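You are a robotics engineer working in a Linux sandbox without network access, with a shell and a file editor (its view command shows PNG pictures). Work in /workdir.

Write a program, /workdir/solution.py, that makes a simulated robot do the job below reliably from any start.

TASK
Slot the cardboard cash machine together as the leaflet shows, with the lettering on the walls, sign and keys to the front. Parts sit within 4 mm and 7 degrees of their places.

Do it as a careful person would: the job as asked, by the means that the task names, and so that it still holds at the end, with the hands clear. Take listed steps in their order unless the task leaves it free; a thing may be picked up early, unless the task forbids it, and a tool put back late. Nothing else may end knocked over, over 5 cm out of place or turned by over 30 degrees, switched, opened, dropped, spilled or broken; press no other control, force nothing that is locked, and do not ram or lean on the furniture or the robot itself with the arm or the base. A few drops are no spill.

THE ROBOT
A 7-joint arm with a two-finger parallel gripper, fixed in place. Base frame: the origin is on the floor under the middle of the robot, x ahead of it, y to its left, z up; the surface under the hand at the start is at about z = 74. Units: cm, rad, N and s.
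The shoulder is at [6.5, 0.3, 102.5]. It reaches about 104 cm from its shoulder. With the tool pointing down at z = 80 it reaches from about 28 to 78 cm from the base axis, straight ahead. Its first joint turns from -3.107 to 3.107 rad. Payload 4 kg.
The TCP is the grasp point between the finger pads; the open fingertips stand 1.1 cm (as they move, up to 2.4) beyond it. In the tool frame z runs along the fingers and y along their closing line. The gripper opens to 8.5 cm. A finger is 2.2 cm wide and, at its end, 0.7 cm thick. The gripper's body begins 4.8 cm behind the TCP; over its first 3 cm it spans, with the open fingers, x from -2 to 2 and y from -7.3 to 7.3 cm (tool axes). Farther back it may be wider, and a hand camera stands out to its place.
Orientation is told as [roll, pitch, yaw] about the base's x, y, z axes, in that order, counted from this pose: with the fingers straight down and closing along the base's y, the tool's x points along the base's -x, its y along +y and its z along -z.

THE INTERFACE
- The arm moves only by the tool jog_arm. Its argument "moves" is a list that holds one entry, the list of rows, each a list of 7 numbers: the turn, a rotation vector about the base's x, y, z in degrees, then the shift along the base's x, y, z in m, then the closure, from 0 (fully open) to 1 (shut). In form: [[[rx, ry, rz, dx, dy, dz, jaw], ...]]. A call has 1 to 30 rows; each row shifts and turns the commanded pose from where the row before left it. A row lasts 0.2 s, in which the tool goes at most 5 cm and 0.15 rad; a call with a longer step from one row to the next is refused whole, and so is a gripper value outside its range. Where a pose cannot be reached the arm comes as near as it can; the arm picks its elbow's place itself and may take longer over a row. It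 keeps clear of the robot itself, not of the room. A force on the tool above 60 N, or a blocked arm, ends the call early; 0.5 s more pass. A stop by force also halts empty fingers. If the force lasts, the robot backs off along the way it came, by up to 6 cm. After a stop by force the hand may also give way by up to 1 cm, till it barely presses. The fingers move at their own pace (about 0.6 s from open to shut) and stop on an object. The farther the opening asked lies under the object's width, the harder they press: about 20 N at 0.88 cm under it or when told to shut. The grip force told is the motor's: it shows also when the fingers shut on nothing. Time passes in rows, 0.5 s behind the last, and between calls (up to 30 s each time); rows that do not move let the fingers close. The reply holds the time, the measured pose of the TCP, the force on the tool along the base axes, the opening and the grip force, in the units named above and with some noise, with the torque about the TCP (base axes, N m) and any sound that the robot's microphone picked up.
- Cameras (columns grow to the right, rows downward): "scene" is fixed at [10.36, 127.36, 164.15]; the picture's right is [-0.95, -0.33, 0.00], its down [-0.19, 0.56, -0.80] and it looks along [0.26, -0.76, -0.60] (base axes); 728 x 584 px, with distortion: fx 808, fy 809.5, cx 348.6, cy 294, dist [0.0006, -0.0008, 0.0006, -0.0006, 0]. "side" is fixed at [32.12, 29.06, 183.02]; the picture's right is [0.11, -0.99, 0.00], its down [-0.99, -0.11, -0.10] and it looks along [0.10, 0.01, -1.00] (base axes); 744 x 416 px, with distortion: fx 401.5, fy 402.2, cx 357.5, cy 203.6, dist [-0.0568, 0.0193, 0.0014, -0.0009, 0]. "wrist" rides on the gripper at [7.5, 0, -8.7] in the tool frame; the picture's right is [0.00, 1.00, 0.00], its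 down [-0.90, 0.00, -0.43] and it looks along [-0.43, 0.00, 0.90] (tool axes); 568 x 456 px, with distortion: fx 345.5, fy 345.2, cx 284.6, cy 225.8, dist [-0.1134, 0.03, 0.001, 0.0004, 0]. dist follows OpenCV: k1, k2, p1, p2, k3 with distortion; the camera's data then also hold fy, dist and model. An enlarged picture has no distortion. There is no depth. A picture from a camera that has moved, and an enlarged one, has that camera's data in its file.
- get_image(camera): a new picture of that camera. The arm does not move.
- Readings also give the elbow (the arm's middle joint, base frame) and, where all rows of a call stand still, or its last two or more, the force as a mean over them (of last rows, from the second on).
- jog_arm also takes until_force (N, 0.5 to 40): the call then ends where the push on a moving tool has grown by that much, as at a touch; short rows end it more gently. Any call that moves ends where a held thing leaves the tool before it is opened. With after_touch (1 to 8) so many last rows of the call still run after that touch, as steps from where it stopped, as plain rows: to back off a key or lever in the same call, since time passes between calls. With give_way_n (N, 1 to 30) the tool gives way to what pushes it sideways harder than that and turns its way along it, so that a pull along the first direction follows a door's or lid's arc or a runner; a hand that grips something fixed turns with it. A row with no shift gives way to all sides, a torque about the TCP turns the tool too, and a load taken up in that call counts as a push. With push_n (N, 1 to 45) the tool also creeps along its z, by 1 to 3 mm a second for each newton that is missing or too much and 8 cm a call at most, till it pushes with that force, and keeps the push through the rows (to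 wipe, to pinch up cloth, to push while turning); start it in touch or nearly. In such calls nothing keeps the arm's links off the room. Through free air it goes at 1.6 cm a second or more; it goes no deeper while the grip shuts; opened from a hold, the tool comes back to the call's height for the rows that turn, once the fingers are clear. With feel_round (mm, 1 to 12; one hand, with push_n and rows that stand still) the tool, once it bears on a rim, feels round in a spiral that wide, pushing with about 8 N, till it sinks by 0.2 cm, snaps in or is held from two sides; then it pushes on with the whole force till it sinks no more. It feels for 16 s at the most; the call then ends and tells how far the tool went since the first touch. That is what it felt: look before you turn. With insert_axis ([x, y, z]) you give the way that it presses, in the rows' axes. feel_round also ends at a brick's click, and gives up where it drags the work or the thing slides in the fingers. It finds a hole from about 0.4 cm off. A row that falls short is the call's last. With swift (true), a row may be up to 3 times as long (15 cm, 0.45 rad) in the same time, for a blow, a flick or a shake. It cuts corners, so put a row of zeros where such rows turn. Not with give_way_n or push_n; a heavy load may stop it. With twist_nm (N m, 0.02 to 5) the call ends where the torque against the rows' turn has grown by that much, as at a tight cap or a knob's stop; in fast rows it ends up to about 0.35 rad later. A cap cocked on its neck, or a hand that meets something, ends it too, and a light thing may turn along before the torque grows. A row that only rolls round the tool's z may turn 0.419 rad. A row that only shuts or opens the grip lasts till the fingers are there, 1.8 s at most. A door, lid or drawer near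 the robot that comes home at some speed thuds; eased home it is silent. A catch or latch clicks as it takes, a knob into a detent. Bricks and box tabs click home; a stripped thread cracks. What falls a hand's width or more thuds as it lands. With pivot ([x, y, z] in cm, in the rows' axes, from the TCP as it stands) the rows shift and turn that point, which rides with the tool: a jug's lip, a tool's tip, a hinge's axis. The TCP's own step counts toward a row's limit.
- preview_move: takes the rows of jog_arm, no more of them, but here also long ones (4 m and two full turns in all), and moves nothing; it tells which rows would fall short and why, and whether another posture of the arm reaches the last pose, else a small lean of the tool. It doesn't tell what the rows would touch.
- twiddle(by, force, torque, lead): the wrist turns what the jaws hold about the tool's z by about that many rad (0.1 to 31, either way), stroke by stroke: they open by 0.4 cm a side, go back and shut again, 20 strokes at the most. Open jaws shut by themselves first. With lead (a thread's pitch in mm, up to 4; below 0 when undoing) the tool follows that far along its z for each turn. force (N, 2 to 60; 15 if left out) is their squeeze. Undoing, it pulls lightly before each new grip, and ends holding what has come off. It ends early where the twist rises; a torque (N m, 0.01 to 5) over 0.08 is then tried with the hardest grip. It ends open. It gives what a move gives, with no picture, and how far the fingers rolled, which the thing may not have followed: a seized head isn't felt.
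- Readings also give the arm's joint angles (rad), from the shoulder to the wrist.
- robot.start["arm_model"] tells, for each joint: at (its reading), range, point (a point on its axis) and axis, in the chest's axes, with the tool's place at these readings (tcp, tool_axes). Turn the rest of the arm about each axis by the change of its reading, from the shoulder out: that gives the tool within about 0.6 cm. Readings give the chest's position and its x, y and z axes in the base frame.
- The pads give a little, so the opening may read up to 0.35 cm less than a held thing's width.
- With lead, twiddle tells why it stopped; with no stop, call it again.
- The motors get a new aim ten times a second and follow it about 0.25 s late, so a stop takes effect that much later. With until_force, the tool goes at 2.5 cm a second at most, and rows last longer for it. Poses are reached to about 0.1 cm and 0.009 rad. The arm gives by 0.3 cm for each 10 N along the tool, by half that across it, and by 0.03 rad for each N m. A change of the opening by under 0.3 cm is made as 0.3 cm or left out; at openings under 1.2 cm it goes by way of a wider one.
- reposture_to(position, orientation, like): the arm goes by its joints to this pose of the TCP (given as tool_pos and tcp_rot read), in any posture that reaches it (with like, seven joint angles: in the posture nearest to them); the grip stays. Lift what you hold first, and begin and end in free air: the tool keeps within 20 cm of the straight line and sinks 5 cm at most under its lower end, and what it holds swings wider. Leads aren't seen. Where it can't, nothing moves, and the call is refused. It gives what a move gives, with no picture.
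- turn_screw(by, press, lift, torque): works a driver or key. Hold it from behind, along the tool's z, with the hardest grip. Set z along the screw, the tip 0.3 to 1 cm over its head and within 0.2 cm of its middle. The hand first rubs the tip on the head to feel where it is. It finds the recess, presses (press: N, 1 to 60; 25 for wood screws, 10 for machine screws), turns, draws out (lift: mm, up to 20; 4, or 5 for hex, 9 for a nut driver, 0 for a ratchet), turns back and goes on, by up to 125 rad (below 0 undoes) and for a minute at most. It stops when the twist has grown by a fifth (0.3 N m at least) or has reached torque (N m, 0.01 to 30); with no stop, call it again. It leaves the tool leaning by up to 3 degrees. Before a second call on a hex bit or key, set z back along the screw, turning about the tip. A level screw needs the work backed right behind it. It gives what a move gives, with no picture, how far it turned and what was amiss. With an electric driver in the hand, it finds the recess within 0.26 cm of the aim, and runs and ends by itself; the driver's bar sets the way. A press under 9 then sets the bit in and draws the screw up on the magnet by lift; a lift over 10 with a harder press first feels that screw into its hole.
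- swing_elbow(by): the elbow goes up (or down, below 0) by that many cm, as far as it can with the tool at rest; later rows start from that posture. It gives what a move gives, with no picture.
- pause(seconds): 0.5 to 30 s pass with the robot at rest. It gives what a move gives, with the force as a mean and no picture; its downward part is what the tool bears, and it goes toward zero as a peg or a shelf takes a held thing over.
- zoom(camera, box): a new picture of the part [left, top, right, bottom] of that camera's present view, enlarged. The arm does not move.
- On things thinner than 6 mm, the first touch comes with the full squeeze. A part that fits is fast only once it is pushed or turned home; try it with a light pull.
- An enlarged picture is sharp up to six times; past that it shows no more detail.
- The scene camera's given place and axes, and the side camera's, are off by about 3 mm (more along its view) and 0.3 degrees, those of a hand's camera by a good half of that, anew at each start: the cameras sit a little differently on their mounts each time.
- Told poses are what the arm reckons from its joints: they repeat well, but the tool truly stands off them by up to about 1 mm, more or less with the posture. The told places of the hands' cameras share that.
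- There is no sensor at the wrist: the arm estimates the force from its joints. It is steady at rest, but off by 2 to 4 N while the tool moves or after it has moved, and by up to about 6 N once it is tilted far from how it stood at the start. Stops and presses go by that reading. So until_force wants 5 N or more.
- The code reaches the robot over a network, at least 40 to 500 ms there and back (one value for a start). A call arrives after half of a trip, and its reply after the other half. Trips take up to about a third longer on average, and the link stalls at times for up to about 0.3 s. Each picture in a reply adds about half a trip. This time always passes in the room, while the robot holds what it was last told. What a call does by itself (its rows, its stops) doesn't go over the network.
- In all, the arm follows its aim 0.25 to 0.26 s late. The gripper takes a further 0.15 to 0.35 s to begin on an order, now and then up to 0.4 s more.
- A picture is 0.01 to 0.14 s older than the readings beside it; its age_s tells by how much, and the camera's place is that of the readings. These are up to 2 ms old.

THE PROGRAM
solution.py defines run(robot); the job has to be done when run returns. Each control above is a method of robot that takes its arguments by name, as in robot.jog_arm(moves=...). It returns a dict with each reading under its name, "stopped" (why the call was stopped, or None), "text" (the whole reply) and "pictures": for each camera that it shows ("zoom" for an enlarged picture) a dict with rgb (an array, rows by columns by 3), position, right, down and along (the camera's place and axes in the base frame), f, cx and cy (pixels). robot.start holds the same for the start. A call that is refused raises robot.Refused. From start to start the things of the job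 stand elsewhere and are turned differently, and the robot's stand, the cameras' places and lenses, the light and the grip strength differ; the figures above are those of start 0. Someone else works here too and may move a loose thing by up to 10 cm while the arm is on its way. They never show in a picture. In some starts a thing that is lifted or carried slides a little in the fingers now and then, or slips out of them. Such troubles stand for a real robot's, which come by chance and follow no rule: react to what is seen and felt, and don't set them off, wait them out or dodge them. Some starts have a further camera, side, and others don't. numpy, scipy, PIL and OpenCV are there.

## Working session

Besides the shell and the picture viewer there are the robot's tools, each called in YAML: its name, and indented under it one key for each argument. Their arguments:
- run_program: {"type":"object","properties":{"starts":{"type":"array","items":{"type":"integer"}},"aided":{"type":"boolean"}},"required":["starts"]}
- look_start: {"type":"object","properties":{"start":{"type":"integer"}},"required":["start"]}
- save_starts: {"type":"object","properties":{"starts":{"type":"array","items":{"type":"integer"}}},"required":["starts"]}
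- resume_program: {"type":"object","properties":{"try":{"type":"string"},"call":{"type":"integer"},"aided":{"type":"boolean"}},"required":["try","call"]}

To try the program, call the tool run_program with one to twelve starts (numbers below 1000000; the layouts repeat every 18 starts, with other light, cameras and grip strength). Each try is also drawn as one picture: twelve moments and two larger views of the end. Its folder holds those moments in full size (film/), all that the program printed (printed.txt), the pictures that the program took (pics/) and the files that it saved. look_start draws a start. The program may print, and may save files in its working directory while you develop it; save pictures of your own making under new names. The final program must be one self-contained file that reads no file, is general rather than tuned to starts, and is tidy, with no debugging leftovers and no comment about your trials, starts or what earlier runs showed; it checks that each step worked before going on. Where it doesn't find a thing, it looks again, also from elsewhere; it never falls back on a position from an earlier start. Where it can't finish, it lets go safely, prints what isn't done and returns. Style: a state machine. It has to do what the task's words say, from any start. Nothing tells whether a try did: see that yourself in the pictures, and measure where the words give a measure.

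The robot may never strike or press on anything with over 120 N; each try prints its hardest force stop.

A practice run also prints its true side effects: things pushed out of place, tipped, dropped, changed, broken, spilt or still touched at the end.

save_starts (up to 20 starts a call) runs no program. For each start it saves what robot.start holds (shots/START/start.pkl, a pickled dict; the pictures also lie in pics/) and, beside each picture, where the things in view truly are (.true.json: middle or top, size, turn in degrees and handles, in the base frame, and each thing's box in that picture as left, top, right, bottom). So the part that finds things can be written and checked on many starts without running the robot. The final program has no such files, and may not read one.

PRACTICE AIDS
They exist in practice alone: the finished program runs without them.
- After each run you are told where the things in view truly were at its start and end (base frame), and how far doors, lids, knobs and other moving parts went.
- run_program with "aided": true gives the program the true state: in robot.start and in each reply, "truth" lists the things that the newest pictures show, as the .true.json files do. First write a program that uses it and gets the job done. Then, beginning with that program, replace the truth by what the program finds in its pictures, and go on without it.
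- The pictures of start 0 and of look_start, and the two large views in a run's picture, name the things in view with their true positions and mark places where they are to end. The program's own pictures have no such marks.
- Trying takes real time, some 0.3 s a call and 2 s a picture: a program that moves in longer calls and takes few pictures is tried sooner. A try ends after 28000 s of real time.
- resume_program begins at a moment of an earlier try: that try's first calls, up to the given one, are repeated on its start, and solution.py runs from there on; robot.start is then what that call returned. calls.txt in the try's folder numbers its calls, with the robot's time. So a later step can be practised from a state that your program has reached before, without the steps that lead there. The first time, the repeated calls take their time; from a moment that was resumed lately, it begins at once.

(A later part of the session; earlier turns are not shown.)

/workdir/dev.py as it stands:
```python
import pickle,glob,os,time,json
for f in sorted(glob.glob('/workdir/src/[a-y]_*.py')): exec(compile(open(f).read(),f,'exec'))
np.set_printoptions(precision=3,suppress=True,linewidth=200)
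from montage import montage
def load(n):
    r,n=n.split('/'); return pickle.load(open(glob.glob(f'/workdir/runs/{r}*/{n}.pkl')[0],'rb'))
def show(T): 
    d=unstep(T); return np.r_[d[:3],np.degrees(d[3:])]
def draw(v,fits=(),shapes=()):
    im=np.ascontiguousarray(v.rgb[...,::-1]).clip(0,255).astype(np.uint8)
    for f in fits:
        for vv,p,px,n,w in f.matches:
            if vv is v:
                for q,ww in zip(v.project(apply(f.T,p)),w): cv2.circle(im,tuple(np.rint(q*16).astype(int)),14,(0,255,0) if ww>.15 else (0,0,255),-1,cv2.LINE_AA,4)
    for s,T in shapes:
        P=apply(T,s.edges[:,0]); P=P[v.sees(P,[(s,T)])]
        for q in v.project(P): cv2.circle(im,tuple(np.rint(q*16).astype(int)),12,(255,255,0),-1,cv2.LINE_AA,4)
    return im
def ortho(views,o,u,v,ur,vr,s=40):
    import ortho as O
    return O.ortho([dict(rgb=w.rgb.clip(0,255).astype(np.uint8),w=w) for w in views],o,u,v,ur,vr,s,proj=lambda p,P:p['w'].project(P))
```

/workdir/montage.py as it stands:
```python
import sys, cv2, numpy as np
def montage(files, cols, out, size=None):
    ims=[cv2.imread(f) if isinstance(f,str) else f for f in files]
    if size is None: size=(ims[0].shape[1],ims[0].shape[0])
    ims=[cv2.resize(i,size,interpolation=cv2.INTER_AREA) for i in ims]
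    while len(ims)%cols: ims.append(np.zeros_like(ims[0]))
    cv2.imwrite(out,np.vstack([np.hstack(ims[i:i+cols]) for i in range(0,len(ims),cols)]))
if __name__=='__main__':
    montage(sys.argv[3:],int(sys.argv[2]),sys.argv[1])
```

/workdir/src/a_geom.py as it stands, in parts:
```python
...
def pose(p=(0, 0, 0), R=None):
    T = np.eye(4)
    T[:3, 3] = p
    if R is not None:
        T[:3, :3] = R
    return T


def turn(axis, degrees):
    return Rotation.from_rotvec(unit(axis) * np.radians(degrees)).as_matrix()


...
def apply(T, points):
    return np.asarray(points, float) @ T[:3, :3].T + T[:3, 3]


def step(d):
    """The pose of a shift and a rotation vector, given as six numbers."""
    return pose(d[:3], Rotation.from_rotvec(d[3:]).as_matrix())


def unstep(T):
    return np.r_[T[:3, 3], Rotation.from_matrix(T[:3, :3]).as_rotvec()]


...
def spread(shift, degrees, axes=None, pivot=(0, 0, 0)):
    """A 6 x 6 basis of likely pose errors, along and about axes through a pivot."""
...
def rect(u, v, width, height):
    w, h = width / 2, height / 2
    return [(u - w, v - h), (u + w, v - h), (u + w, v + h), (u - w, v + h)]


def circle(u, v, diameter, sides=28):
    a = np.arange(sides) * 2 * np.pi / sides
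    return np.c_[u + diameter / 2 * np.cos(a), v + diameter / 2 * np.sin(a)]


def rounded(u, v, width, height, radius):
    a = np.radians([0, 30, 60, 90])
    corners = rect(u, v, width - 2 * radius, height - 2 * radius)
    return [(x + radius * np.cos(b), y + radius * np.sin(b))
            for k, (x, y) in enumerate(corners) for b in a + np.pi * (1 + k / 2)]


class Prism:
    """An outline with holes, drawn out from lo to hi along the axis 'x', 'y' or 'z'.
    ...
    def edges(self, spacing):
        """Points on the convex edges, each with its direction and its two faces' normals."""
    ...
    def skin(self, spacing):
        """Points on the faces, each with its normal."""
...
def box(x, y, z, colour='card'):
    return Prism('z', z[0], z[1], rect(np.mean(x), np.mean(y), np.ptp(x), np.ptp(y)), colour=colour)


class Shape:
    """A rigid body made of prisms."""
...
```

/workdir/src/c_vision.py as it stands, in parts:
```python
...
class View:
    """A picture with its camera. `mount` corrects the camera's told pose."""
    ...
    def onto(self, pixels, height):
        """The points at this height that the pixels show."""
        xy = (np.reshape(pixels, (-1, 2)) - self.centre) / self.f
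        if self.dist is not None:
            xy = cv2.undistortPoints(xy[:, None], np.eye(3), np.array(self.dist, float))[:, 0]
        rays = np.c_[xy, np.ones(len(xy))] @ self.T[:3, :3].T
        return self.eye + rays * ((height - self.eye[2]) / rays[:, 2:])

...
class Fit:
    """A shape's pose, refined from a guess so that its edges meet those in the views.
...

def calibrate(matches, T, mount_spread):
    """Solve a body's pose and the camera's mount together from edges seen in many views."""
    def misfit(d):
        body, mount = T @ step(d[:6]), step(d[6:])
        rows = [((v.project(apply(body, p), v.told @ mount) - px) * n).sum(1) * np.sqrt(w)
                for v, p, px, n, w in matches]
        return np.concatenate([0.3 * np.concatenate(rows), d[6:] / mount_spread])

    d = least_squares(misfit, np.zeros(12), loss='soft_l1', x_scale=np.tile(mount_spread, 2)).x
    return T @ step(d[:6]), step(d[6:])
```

run_program:
  starts: [0]

```text
start 0: the program ran to its end; ended at 19 s after 11 calls; force stops 0; side effects: none; picture: runs/009_start0/film.png
truly, at the start (base frame, cm): yellow motor middle [34.4, 25.8, 75.7], turned 2.0 degrees; red battery middle [34.0, -4.7, 77.2], turned -123.0 degrees; card sleeve middle [34.4, 4.8, 77.5], turned 61.0 degrees; white receipt roll middle [34.0, 9.9, 76.3], turned -178.0 degrees; roller bearer middle [40.0, 58.5, 77.4], turned 0.0 degrees; roller bearer middle [40.0, 54.3, 77.4], turned 0.0 degrees; note roller middle [37.0, 46.5, 76.3], turned 0.0 degrees; note roller middle [42.0, 46.5, 76.3], turned 0.0 degrees; play money bundle middle [36.6, 33.0, 75.4], turned 117.0 degrees; side wall middle [43.0, 67.5, 82.9], turned 0.0 degrees; side wall middle [43.0, 63.0, 82.9], turned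 0.0 degrees; front wall middle [55.0, 0.0, 77.8], turned -90.0 degrees; back wall middle [65.0, 0.0, 81.8], turned -90.0 degrees; screen panel middle [60.0, 0.0, 78.8], turned -90.0 degrees; deck panel middle [60.8, 57.5, 77.0], turned -90.0 degrees; key block middle [33.3, 18.5, 75.4], turned -102.0 degrees
truly, at the end (base frame, cm): yellow motor middle [34.4, 25.8, 75.7], turned 2.0 degrees; red battery middle [34.0, -4.7, 77.2], turned -123.0 degrees; card sleeve middle [34.4, 4.8, 77.5], turned 61.0 degrees; white receipt roll middle [34.0, 9.9, 76.3], turned -178.0 degrees; roller bearer middle [40.0, 58.5, 77.4], turned 0.0 degrees; roller bearer middle [40.0, 54.3, 77.4], turned 0.0 degrees; note roller middle [37.0, 46.5, 76.3], turned 0.0 degrees; note roller middle [42.0, 46.5, 76.3], turned 0.0 degrees; play money bundle middle [36.6, 33.0, 75.4], turned 117.0 degrees; side wall middle [43.0, 67.5, 82.9], turned 0.0 degrees; side wall middle [43.0, 63.0, 82.9], turned 0.0 degrees; front wall middle [55.0, 0.0, 77.8], turned -90.0 degrees; back wall middle [65.0, 0.0, 81.8], turned -90.0 degrees; screen panel middle [60.0, 0.0, 78.8], turned -90.0 degrees; deck panel middle [60.8, 57.5, 77.0], turned -90.0 degrees; key block middle [33.3, 18.5, 75.4], turned -102.0 degrees
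go [ 44.   0. 112.] None -> [43.94, -0.05, 112.03] [0.0, -0.002, 0.0] None []
hop [ 45.  28. 105.] [ -26.    0. -161.] [ 0.31  0.39 -0.03  1.46 -0.46  1.32  0.12] [45.02, 28.0, 104.95] [0.305, 0.387, -0.044, 1.464, -0.45, 1.312, 0.108] 8.4
go [ 45.  28. 105.] None -> [45.01, 28.0, 104.98] [-0.45, 0.0, -2.81] None []
go [ 45.  28. 105.] None -> [45.01, 28.0, 104.98] [-0.45, 0.0, -2.81] None []
hop [ 45.  28. 105.] [  0. -26. 109.] [ 0.21  0.39 -0.18  1.46 -0.4   1.3  -1.5 ] [45.05, 27.97, 104.99] [0.232, 0.393, -0.147, 1.463, -0.415, 1.297, -1.489] 16.2
go [ 45.  28. 105.] None -> [45.04, 27.97, 104.99] [-0.002, -0.455, 1.904] None []
go [ 45.  28. 105.] None -> [45.04, 27.97, 104.99] [-0.002, -0.455, 1.904] None []
```

```bash
cd /workdir; cat > t2.py <<'E'
from dev import *
ims=[]
for n,k in (('y1',0),('x0',1),('x1',1)):
    p,R,l=load('009/sc_%s_p'%n); v=View(load('009/sc_'+n)); 
    ims.append(ortho([v],p,R[:,k],-R[:,2],(-9,11) if k==0 else (-8,8),(-3,24),30))
cv2.imwrite('v/o.png',(255*(np.hstack(ims)/255.)**.6).astype(np.uint8))
E
python3 t2.py
```

```text
(no output)
```

View /workdir/v/o.png

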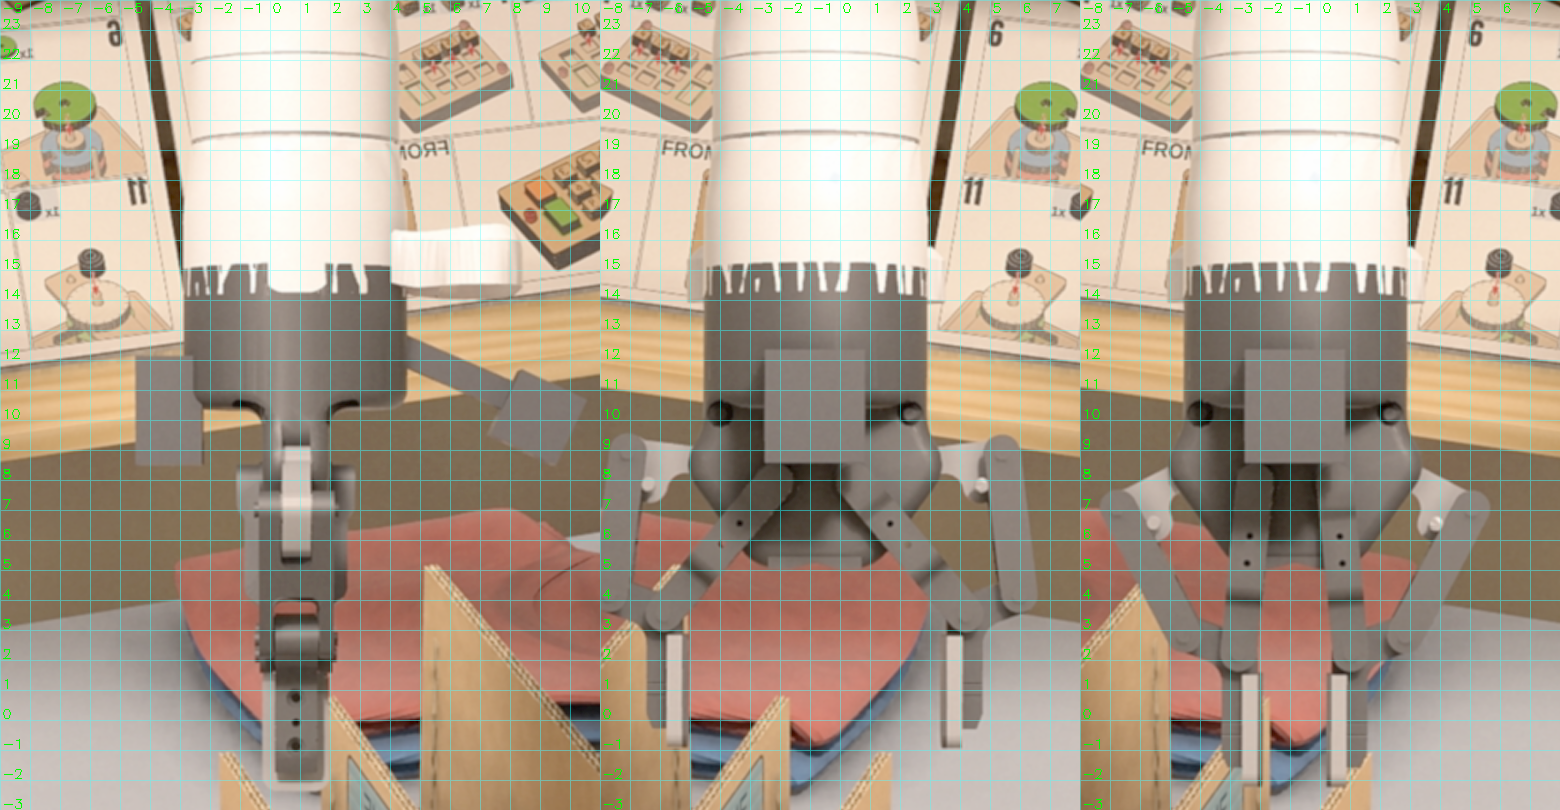

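```bash
cd /workdir; cat > t3.py <<'E'
from dev import *
s=0.984
holes=[rect(x,y,3.08,.65) for x in (-4.2,4.2) for y in (-8.5,8.5)]+[rect(-2.25,y,5.06,.65) for y in (6.8,-.45)]+[rect(-2.82,-3.15,6.3,2.31),rect(-2.82,-6.35,6.3,1.92),rect(4.5,-4.03,1.82,2.75)]
B=Shape(Prism('z',-1.8,0,rounded(0,0,17.65,22.43,.5),holes)); B.edges=B.edges[B.edges[:,0,2]>-.01]
def pads(w):
    tip=1.1+np.sqrt(5.75**2-(3.7-(8.5-w)/2)**2)-4.4
    o=[(-1.1,tip-3.75),(1.1,tip-3.75)]+[(.8+.3*np.cos(a),tip-.3+.3*np.sin(a)) for a in np.radians([0,30,60,90])]+[(-.8+.3*np.cos(a),tip-.3+.3*np.sin(a)) for a in np.radians([90,120,150,180])]
    return Shape(Prism('y',w/2,w/2+.7,o),Prism('y',-w/2-.7,-w/2,o),spacing=.15)
T0,m0=pickle.load(open('cal0.pkl','rb'))
tool=pose([44.98,27.98,94.98],turn(Z,-.1)@np.diag([-1,1,-1.]))
vs=[View(load('008/'+n),m0) for n in ('f0_l','f0_r')]
f=Fit(pads(8.51),tool,spread(.2,.5),vs); print(show(inv(tool)@f.T),f.support)
v5=View(load('008/f5_z'),m0)
ims=[draw(v,[f]) for v in vs]+[draw(v5,shapes=[(pads(0),f.T)])]
montage(ims,3,'v/m1.png')
print(show(inv(tool)@vs[0].told))
E
python3 t3.py
```

```text
[ 0.013 -0.201 -0.06  -0.242 -0.184 -0.137] 0.7083333333333334
[  7.5    -0.093  -8.81  -19.954 -20.1    88.369]
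```

View /workdir/v/m1.png

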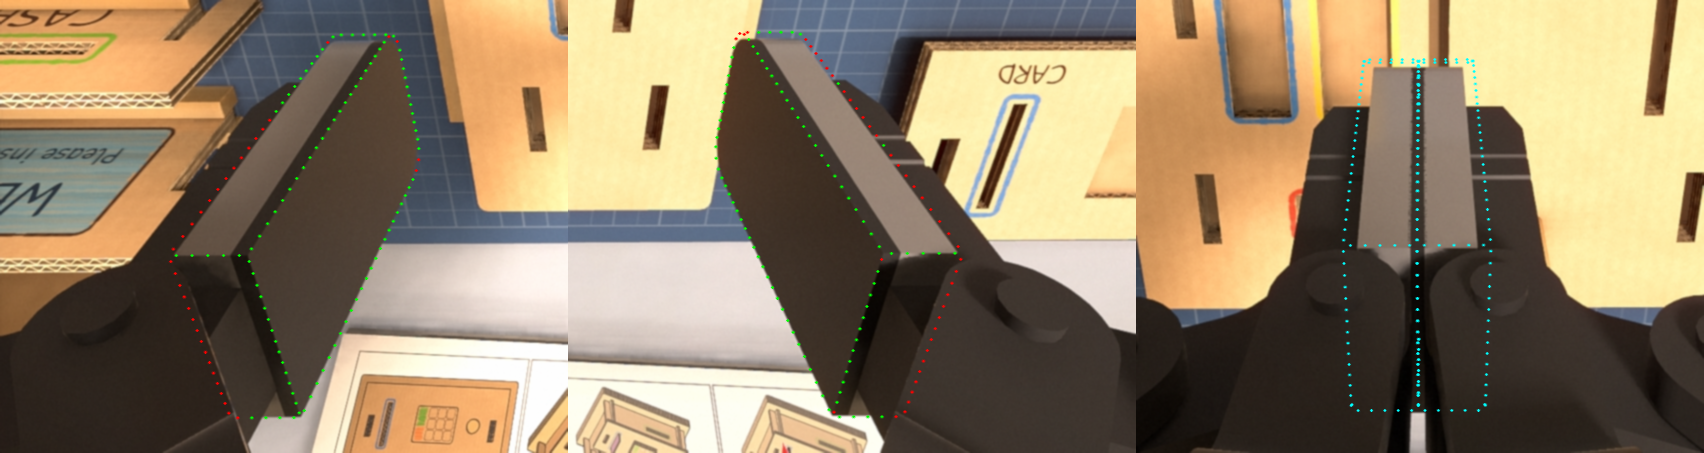

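```bash
cd /workdir; python3 - <<'E'
s=open('src/c_vision.py').read()
s=s[:s.index('def calibrate(')]
s+='''def calibrate(sightings, T, pads):
    """The base's pose and the correction of the hand camera's mount.

    sightings: (view, fit) of the base from several sides; pads: (view, fit, tool pose).
    """
    def error(view, fit, body, mount, shift, degrees):
        d = unstep(inv(fit.T) @ view.T @ inv(view.told @ mount) @ body)
        noise = np.hstack([2 * fit.doubt, spread(shift, degrees, pivot=apply(inv(fit.T), view.eye))])
        return np.linalg.solve(np.linalg.cholesky(noise @ noise.T), d)

    def misfit(d):
        body, mount = T @ step(d[:6]), step(d[6:])
        return np.concatenate([*(error(v, f, body, mount, 0.05, 0.06) for v, f in sightings),
                               *(error(v, f, tool, mount, 0.015, 0.1) for v, f, tool in pads),
                               unstep(body)[3:5] / 0.0005, d[6:9] / 0.3, d[9:] / 0.005])

    d = least_squares(misfit, np.zeros(12), loss='soft_l1', f_scale=2, x_scale=[1, 1, 1, .03, .03, .03] * 2).x
    return T @ step(d[:6]), step(d[6:])

'''
open('src/c_vision.py','w').write(s)
s=open('t3.py').read()
s=s.replace('.8+.3*','.73+.37*').replace('tip-.3+.3*','tip-.37+.37*').replace('-.73+.37','-.73+.37').replace('w/2+.7','w/2+.64').replace('-w/2-.7','-w/2-.64')
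s+='''
P=[(vs[0],f,tool)]
names=[['005/base_z%d'%i for i in range(5)]]+[[n] for n in ['005/roof','005/walls','006/deck','006/deck2','006/loose','006/top','006/sign','006/roll','008/f0','008/f5']]
S=[]
for n in names:
    vs=[View(load(k),m0) for k in n]; g=Fit(B,T0,spread(.3,.5),vs); S.append((vs[0],g))
T,m=calibrate(S,T0,P); print(show(T),show(m)); pickle.dump((T,m),open('cal1.pkl','wb'))
for n,(v,g) in zip(names,S): print(n[0],show(inv(T)@v.told@m@inv(v.T)@g.T),round(g.support,2))
v=P[0][0];print(show(inv(tool)@v.told@m@inv(v.T)@f.T))
'''
open('t3.py','w').write(s)
E
python3 t3.py
```

```text
[ 0.033 -0.2   -0.06  -0.148 -0.003 -0.053] 0.90625
[  7.5    -0.093  -8.81  -19.954 -20.1    88.369]
[54.99  28.98  76.607 -0.009 -0.005 -0.045] [ 0.121  0.124  0.591 -0.01   0.181  0.18 ]
005/base_z0 [ 0.05   0.058 -0.021 -0.345  0.011 -0.024] 1.0
005/roof [ 0.014  0.051  0.014  0.5   -0.107 -0.095] 0.85
005/walls [-0.113 -0.154  0.132  0.234  0.182 -0.069] 0.99
006/deck [ 0.112  0.038  0.38  -0.646 -0.625  0.604] 0.98
006/deck2 [-0.07   0.006 -0.004 -0.077 -0.102 -0.031] 1.0
006/loose [-0.095 -0.001  0.101 -0.239 -0.074 -0.003] 0.73
006/top [-0.047 -0.09   0.023 -0.136 -0.087  0.127] 1.0
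006/sign [ 0.06  -0.015 -0.035 -0.146 -0.061  0.086] 0.97
006/roll [-0.019 -0.012 -0.071  0.145 -0.343  0.166] 0.92
008/f0 [ 0.023 -0.01  -0.014 -0.311 -0.243 -0.142] 0.99
008/f5 [ 0.01   0.001 -0.006 -0.314 -0.054 -0.021] 0.87
[ 0.005 -0.009  0.002 -0.061  0.094 -0.036]
```

```bash
cd /workdir; cat > t4.py <<'E'
from dev import *
T0,m=pickle.load(open('cal1.pkl','rb'))
V=lambda *n:[View(load(k),m) for k in n]
a=ortho(V('006/side','006/side_z1','006/side_z3','006/side_z2'),[43,62.7,74.8],X,Z,(-8.5,8.5),(-.5,17),60)
b=ortho(V('006/bear_z0'),[40,54,74.8],X,Z,(-4.5,4.5),(-.5,6),80)
c=ortho(V('006/sign','006/sign_z0'),[48.7,46.5,74.8],-Y,Z,(-4.5,4.5),(-.5,6.1),80)
r=np.vstack([b,c]); h=max(a.shape[0],r.shape[0])
pad=lambda i:np.vstack([i,np.zeros((h-i.shape[0],i.shape[1],3),np.uint8)])
cv2.imwrite('v/o.png',np.hstack([pad(a),pad(r)]))
E
python3 t4.py
```

```text
(no output)
```

View /workdir/v/o.png

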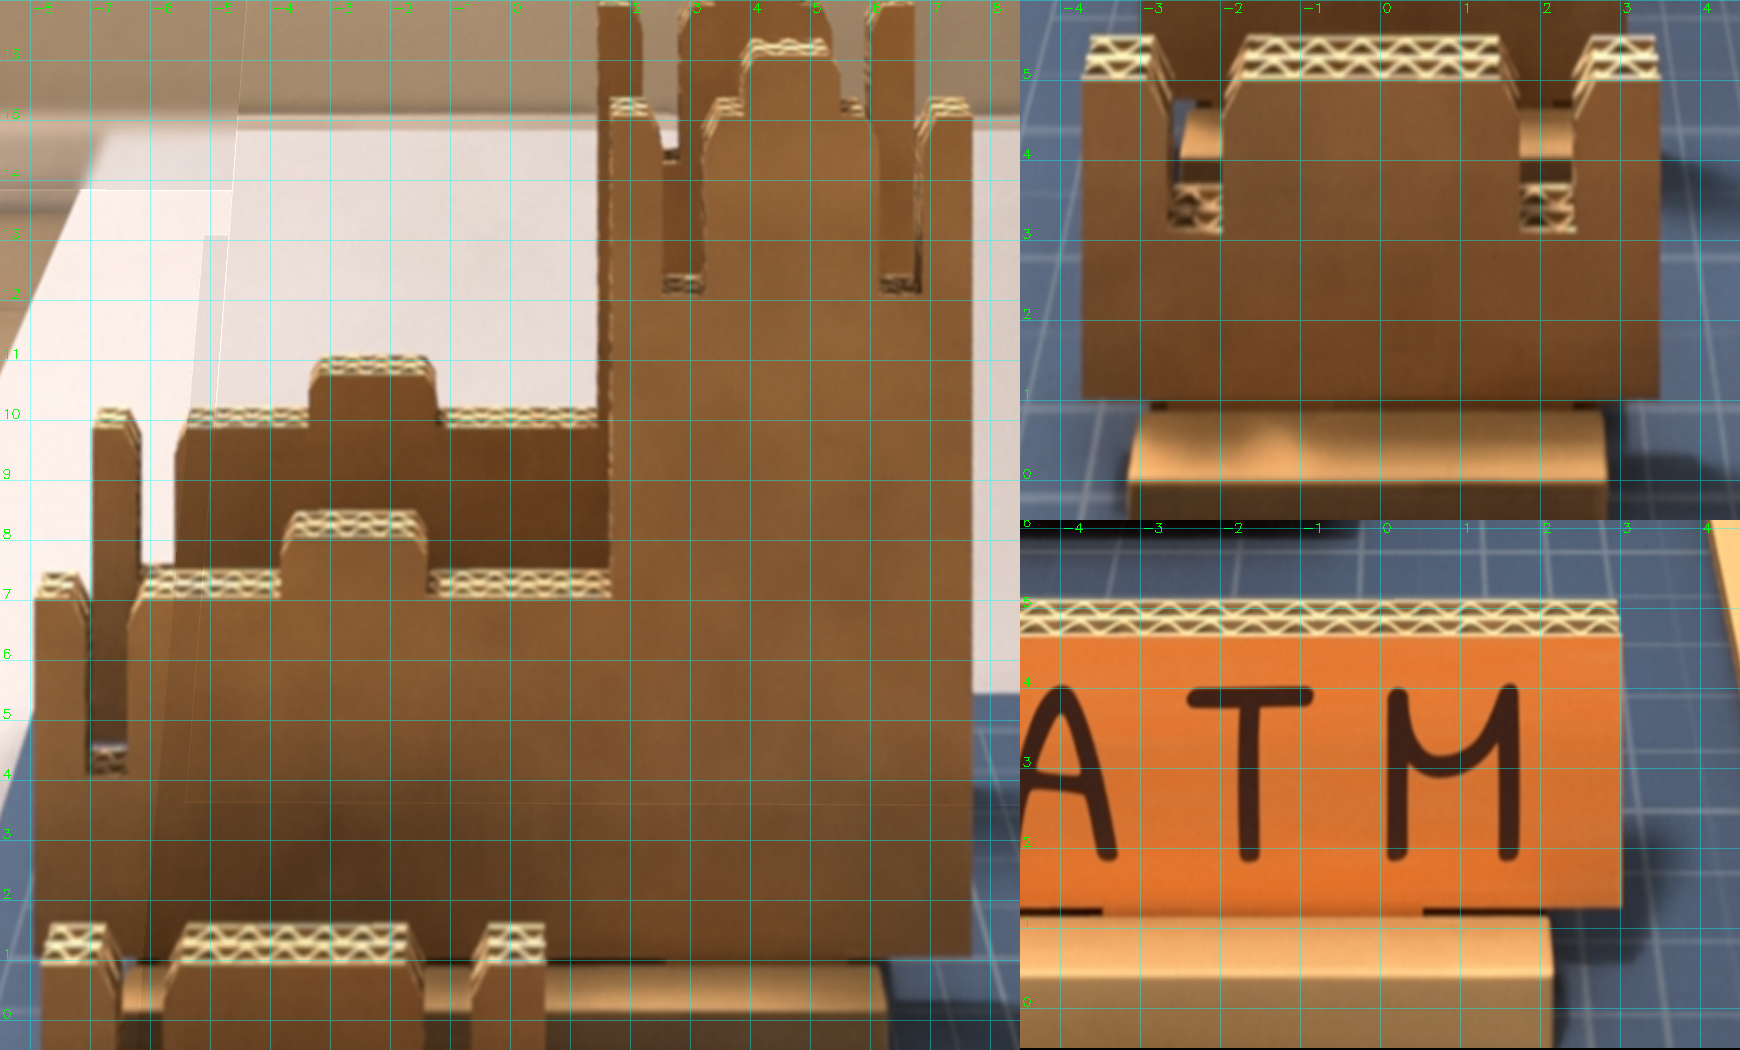

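```bash
cd /workdir; cat > t4.py <<'E'
from dev import *
T0,m=pickle.load(open('cal1.pkl','rb'))
V=lambda *n:[View(load(k),m) for k in n]
w=V('005/walls','005/walls_z2','005/walls_z3','005/walls_z0','005/walls_z1')
a=ortho(w,[54.7,0,74.8],-Y,Z,(-10.5,10.5),(-.3,6.7),45)
b=ortho(w,[59.7,0,74.8],-Y,Z,(-10.5,10.5),(1,8.7),45)
c=ortho(w[:3],[64.7,0,74.8],-Y,Z,(-10.5,10.5),(8,14.7),45)
d=ortho(V('005/roof_z0','005/roof_z1'),[48,0,76.6],-Y,X,(-10.5,10.5),(-4,4),45)
L=np.vstack([a,b,c,d])
e=ortho(V('006/deck','006/deck_z0','006/deck_z1'),[60.8,57.5,76.6],-Y,X,(-10.5,10.5),(-5,5),45)
f=ortho(V('006/roll_z0'),[42,46.5,76.3],-Y,X,(-5.25,5.25),(-1.5,1.5),90)
g=ortho(V('006/loose2'),[40,-4.85,74.8],X,Z,(-5.25,5.25),(-.5,9),45)
h=ortho(V('005/roof_z2'),[40,-5,82.4],-Y,X,(-5.25,5.25),(-4.75,4.75),45)
def pad(i,h,w): 
    o=np.zeros((h,w,3),np.uint8); o[:i.shape[0],:i.shape[1]]=i[:h,:w]; return o
R=np.vstack([pad(e,450,946),pad(f,270,946),pad(np.hstack([pad(g,428,473),pad(h,428,473)]),428,946)])
cv2.imwrite('v/o.png',np.hstack([L,pad(R,L.shape[0],946)]))
E
python3 t4.py
```

```text
(no output)
```

View /workdir/v/o.png

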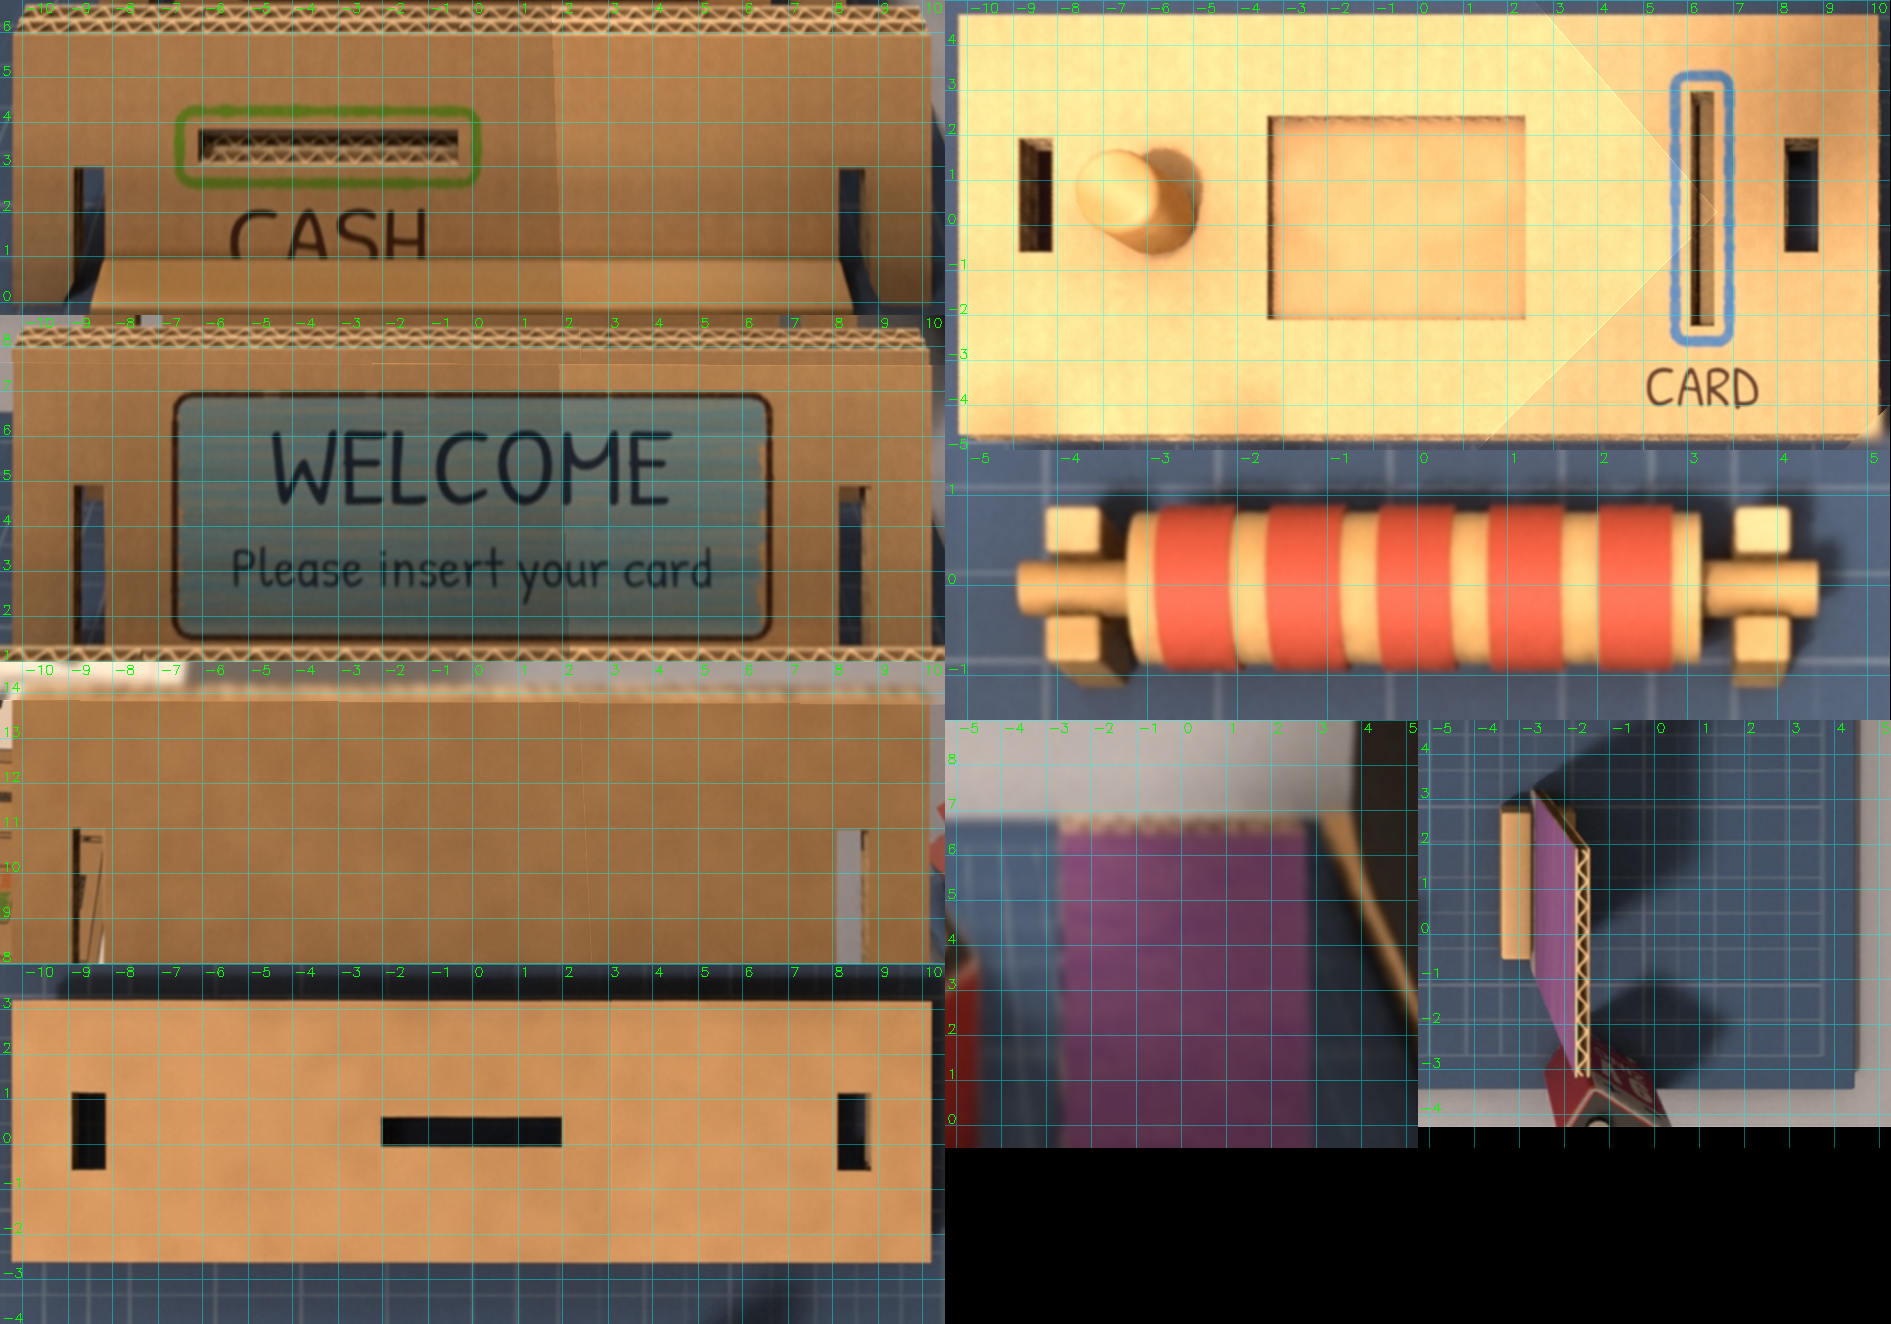

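```bash
cd /workdir
cat > src/b_parts.py <<'E'

# ----------------------------------------------------------------------------
# The kit. Its frame: origin in the middle of the base's top, x to the back,
# y to the left. Each part has these axes when it sits in its place.
# ----------------------------------------------------------------------------

MAT, TABLE = -1.8, -2.6
BOARD = 0.3


def notch(u, edge, end, width=0.68):
    """A slot with a flared mouth, for an outline that runs along `edge` toward lower u."""
    w, flare = width / 2, edge + 0.5 * np.sign(end - edge)
    return [(u + w + 0.2, edge), (u + w, flare), (u + w, end),
            (u - w, end), (u - w, flare), (u - w - 0.2, edge)]


def tab(u, edge, end, width):
    """A tab with cut corners, for an outline that runs along `edge` toward lower u."""
    w, cut = width / 2, end - 0.4 * np.sign(end - edge)
    return [(u + w, edge), (u + w, cut), (u + w - 0.2, end),
            (u - w + 0.2, end), (u - w, cut), (u - w, edge)]


def cross_wall(height, slots, holes=()):
    h = height / 2
    outline = [(10.2, -h), *notch(8.5, -h, slots - h), *notch(-8.5, -h, slots - h),
               (-10.2, -h), (-10.2, h), (10.2, h)]
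    return Shape(Prism('x', -BOARD, BOARD, outline, holes))


BASE_SLOTS = [rect(x, y, 3.06, 0.65) for x in (-4.2, 4.2) for y in (-8.5, 8.5)] \
    + [rect(-2.25, y, 5.06, 0.65) for y in (6.8, -0.45)]
POCKETS = {'red': (4.5, -4.03, 1.82, 2.75), 'yellow': (-2.82, -3.15, 6.3, 2.31),
           'blue': (-2.82, -6.35, 6.3, 1.92)}
PEG = (4.8, 3.0)
BASE = Shape(Prism('z', -0.6, 0, rounded(0, 0, 17.65, 22.43, 0.5),
                   BASE_SLOTS + [rect(*p) for p in POCKETS.values()]),
             Prism('z', 0, 3.6, circle(*PEG, 0.6, 16)))
BASE.edges = BASE.edges[BASE.edges[:, 0, 2] > -0.01]

BATTERY = Shape(Prism('z', -2.4, 2.1, rounded(0, 0, 1.7, 2.6, 0.15), colour='red'),
                *(Prism('z', 2.1, 2.4, circle(0, y, 0.7, 12), colour='any') for y in (-0.63, 0.63)),
                spacing=0.15)
MOTOR = Shape(box((-3.1, 0.6), (-1.1, 1.1), (-0.95, 0.95), 'yellow'),
              Prism('x', 0.6, 3.1, circle(0, 0, 1.9), colour='metal'), spacing=0.15)
ROLL = Shape(Prism('z', -1.5, 1.5, circle(0, 0, 2.4), [circle(0, 0, 0.8, 16)], 'white'), spacing=0.15)
SLEEVE = Shape(Prism('z', -2.7, 2.7, rect(0, 0, 6.2, 1.8), [rect(0, 0, 5.2, 0.5)]), spacing=0.2)
MONEY = Shape(box((-4, 4), (-2.6, 2.6), (-0.6, 0.6), 'money'), spacing=0.2)
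KEYS = Shape(Prism('z', -0.6, 0.6, rounded(0, 0, 4.4, 5.6, 0.3)), spacing=0.2)
BEARER = Shape(Prism('y', -BOARD, BOARD, [
    (3.6, 2.6), *notch(2.2, 2.6, 0.65, 0.66), *notch(-2.2, 2.6, 0.65, 0.66), (-3.6, 2.6),
    (-3.6, -1.4), *tab(0, -1.4, -2.55, 5.0)[::-1], (3.6, -1.4)]), spacing=0.15)
ROLLER = Shape(Prism('y', -4.4, 4.4, circle(0, 0, 0.6, 16)), Prism('y', -3.15, 3.15, circle(0, 0, 1.66)),
               *(Prism('y', y - 0.42, y + 0.42, circle(0, 0, 1.8), colour='red')
                 for y in 1.22 * np.arange(-2, 3)), spacing=0.2)
SIDE = Shape(Prism('y', -BOARD, BOARD, np.add((0, -6.92), [
    (7.8, 14), *notch(6.6, 14, 11), *tab(4.8, 14, 15, 1.6), *notch(3, 14, 11), (1.8, 14), (1.8, 6),
    *tab(-2.5, 6, 7, 2.4), *notch(-6.6, 6, 3), (-7.8, 6), (-7.8, 0),
    *tab(-4.2, 0, -1.15, 3)[::-1], *tab(4.2, 0, -1.15, 3)[::-1], (7.8, 0)])), spacing=0.2)
FRONT = cross_wall(6, 3, [rect(3.2, 0.48, 5.8, 0.75)])
BACK = cross_wall(14, 11)
SCREEN = cross_wall(8, 5)
KNOB = (0.2, 5.8)
DECK_HOLES = [rect(0.65, y, 2.52, 0.74) for y in (-8.5, 8.5)] + [rect(0.35, -6.35, 5.2, 0.5)]
DECK = Shape(Prism('z', -0.3, 0.3, rect(0, 0, 9.3, 20.4), DECK_HOLES + [rect(0.15, 0.5, 4.52, 5.72)]),
             Prism('z', 0.3, 1.8, circle(*KNOB, 1.8)))
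CARD = Shape(box((-2.5, 2.5), (-0.15, 0.15), (-3.7, 3.7), 'purple'), spacing=0.15)
ROOF = Shape(Prism('z', -0.3, 0.3, rect(0, 0, 5.8, 20.4),
                   [rect(0, y, 1.72, 0.74) for y in (-8.5, 8.5)] + [rect(0, 0, 0.65, 4.05)]))
SIGN = Shape(Prism('x', -BOARD, BOARD, [(4.5, -1.12), *tab(0, -1.12, -2.27, 4), (-4.5, -1.12),
                                        (-4.5, 2.28), (4.5, 2.28)], colour='orange'), spacing=0.2)


def rails(x, y, axis, length, gap=0.36):
    """The two low rails between which a panel stands."""
    spans = [((-length / 2, length / 2), s * np.array([gap, gap + 0.8])) for s in (-1, 1)]
    return [box(x + np.array(u), y + np.array(v), (MAT, MAT + 0.9))
            for u, v in (s if axis == 'x' else s[::-1] for s in spans)]


FIXTURES = Shape(
    box((-8.8, 8.8), (-11.2, 11.2), (MAT, -0.6)),
    *(box((s * 8.85, s * 9.7), (-6.6, 6.6), (MAT, -0.9)) for s in (-1, 1)),
    *(box((-5.2, 5.2), (s * 11.25, s * 12.1), (MAT, -0.9)) for s in (-1, 1)),
    *(r for x in (0, 5, 10) for r in rails(x, -29, 'y', 16.4)),
    *(r for y in (25.3, 29.5) for r in rails(-15, y, 'x', 5.8)),
    *(r for y in (34, 38.5) for r in rails(-12, y, 'x', 12.5)),
    *rails(-6.2, 19, 'y', 7.2), *rails(-15, -32.5, 'x', 3, 0.2),
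    *(box((x - 0.85, x + 0.85), (y - 0.3, y + 0.3), (MAT, 0)) for x in (-18, -13) for y in (13.7, 21.3)),
    spacing=3)
ROOM = Shape(box((-40, 60), (-90, 90), (TABLE - 5, TABLE)), box((-21.7, 12.3), (-40.5, 40.5), (TABLE, MAT)),
             Prism('y', -22, 24, [(17, TABLE), (30, 30), (45, TABLE)]), spacing=20)


# ----------------------------------------------------------------------------
# The hand, in the tool's frame
# ----------------------------------------------------------------------------

OPEN = 8.5


def tip(width):
    """How far the fingertips stand beyond the TCP at this opening."""
    return np.sqrt(5.75 ** 2 - (3.7 - (OPEN - width) / 2) ** 2) - 3.3


def pad_prisms(width):
    t = tip(width)
    outline = [(-1.1, t - 3.75), (1.1, t - 3.75), *rounded(0, t - 1, 2.2, 2, 0.37)[8:]]
    return [Prism('y', *sorted((s * width / 2, s * (width / 2 + 0.64))), outline) for s in (-1, 1)]


def finger_prisms(width):
    h, t = width / 2, tip(width)
    link = np.array([(h + 0.1, t - 3.8), (h + 1.4, t - 3.8), (h + 1.4, t - 4.7), (2, -8), (0.6, -8),
                     (h + 0.1, t - 4.8)])
    outer = np.array([(h + 0.7, t - 3.7), (h + 2.9, t - 4.3), (h + 3.2, t - 4.9), (6.8, t - 9),
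                      (6.5, t - 10.3), (3, -9), (h + 0.7, t - 5.2)])
    rib = np.array(rect(h + 1.0, t - 2.4, 0.8, 3.6))
    return pad_prisms(width) + [Prism('x', -x, x, outline * (s, 1)) for s in (-1, 1)
                                for x, outline in ((0.8, rib), (1.7, link), (1.2, outer))]


PALM = [Prism('x', -2, 2, [(-2.2, -4.8), (2.2, -4.8), (4.2, -8), (4.2, -10.2), (-4.2, -10.2), (-4.2, -8)]),
        Prism('z', -33, -10.1, circle(0, 0, 8, 12)), box((-5.4, -3), (-1.7, 1.7), (-12, -8.2)),
        box((3, 7.7), (-4.6, 4.6), (-16.5, -14))]
LENS = box((3.5, 9.8), (-1.7, 1.7), (-12.2, -8.2))


@lru_cache(None)
def hand_shape(width):
    """What may hide things from a camera."""
    return Shape(*finger_prisms(width), *PALM, spacing=5)


@lru_cache(None)
def hand_points(width):
    """Points all over the hand, densest on the fingers."""
    groups = [(finger_prisms(width), 0.7), ([*PALM, LENS], 1.5)]
    return np.vstack([rows[:, 0] for prisms, spacing in groups for p in prisms
                      for rows in (p.edges(spacing), p.skin(1.6 * spacing))])


PADS = Shape(*pad_prisms(OPEN), spacing=0.15)

E
sed -i '1i from functools import lru_cache\n' src/a_geom.py
cat > t5.py <<'E'
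from dev import *
T0,m=pickle.load(open('cal1.pkl','rb'))
V=lambda *n:[View(load(k),m) for k in n]
def scan(label,mk,vals,guess,basis,vs):
    out=[]
    for a in vals:
        f=Fit(mk(a),guess,basis,vs); out.append((round(float(np.concatenate([m[4] for m in f.matches]).mean()),3),a,show(f.T).round(2)))
    print(label,max(out,key=lambda o:o[0]),[o[0] for o in out])
ims=[]
def t(S,g,b,*n):
    vs=V(*n); f=Fit(S,g,b,vs); print(n,show(f.T),round(f.support,2),f.count); ims.append(draw(vs[0],[f])); return f
sp=spread(.3,1)
t(DECK,pose((60.8,57.5,76.3)),sp,'006/deck_z1','006/deck_z0')
t(DECK,pose((60.8,57.5,76.3)),sp,'006/deck2_z1','006/deck2_z0')
t(CARD,pose((40,-3.5,78.5)),spread(.5,1),'005/roof_z2','006/loose2','005/walls','006/loose2_z1')
t(SIGN,pose((48.8,48,77.07)),spread(.4,1),'006/roll_z2','006/sign_z0')
t(MOTOR,pose((34.4,25.8,75.75)),spread(.2,2),'006/loose_z0')
t(BATTERY,pose((34,-4.7,77.2),turn(Z,-33)),spread(.2,2),'006/loose2_z1')
t(SLEEVE,pose((34.4,4.8,77.5),turn(Z,-29)),spread(.2,2),'006/loose2_z0')
t(ROLLER,pose((42,46.5,76.3)),spread(.2,2),'006/sign_z1')
t(BASE,T0,sp,'005/base_z4','005/base_z0','005/base_z1','005/base_z2','005/base_z3')
montage(ims,3,'v/m1.png')
for g in ((55,29,76.6),):
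  for P in ((-21.7,-40.5,MAT),(12.3,40.5,MAT)): pass
v=V('005/roof')[0]; print(v.onto([(174,96),(176,399),(400,93)],74.8)-[55,29,0]); v=V('006/deck')[0]; print(v.onto([(567-247,455-143)],74.8)-[55,29,0])
E
python3 t5.py
```

```text
('006/deck_z1', '006/deck_z0') [60.823 57.497 76.293  0.074 -0.56   0.037] 0.88 520
('006/deck2_z1', '006/deck2_z0') [60.696 57.449 76.324  0.047 -0.025  0.121] 0.92 520
('005/roof_z2', '006/loose2', '005/walls', '006/loose2_z1') [39.622 -3.335 79.266  0.25  -0.821  0.482] 0.9 556
('006/roll_z2', '006/sign_z0') [48.901 47.971 77.263 -0.093  0.687 -0.147] 0.86 336
('006/loose_z0',) [34.456 25.935 75.062  0.915  2.022  1.925] 0.76 152
('006/loose2_z1',) [ 34.135  -5.059  76.876  -1.083  -0.468 -32.373] 0.88 193
('006/loose2_z0',) [ 34.533   4.664  77.513  -0.038  -0.114 -29.089] 1.0 221
('006/sign_z1',) [42.388 46.479 75.993  0.119 -0.246  0.141] 0.89 194
('005/base_z4', '005/base_z0', '005/base_z1', '005/base_z2', '005/base_z3') [55.038 29.036 76.584 -0.322 -0.028 -0.071] 0.98 802
[[-21.156 -40.886  74.8  ]
 [ 12.124 -40.905  74.8  ]
 [-21.45  -16.137  74.8  ]]
[[12.134 40.725 74.8  ]]
```

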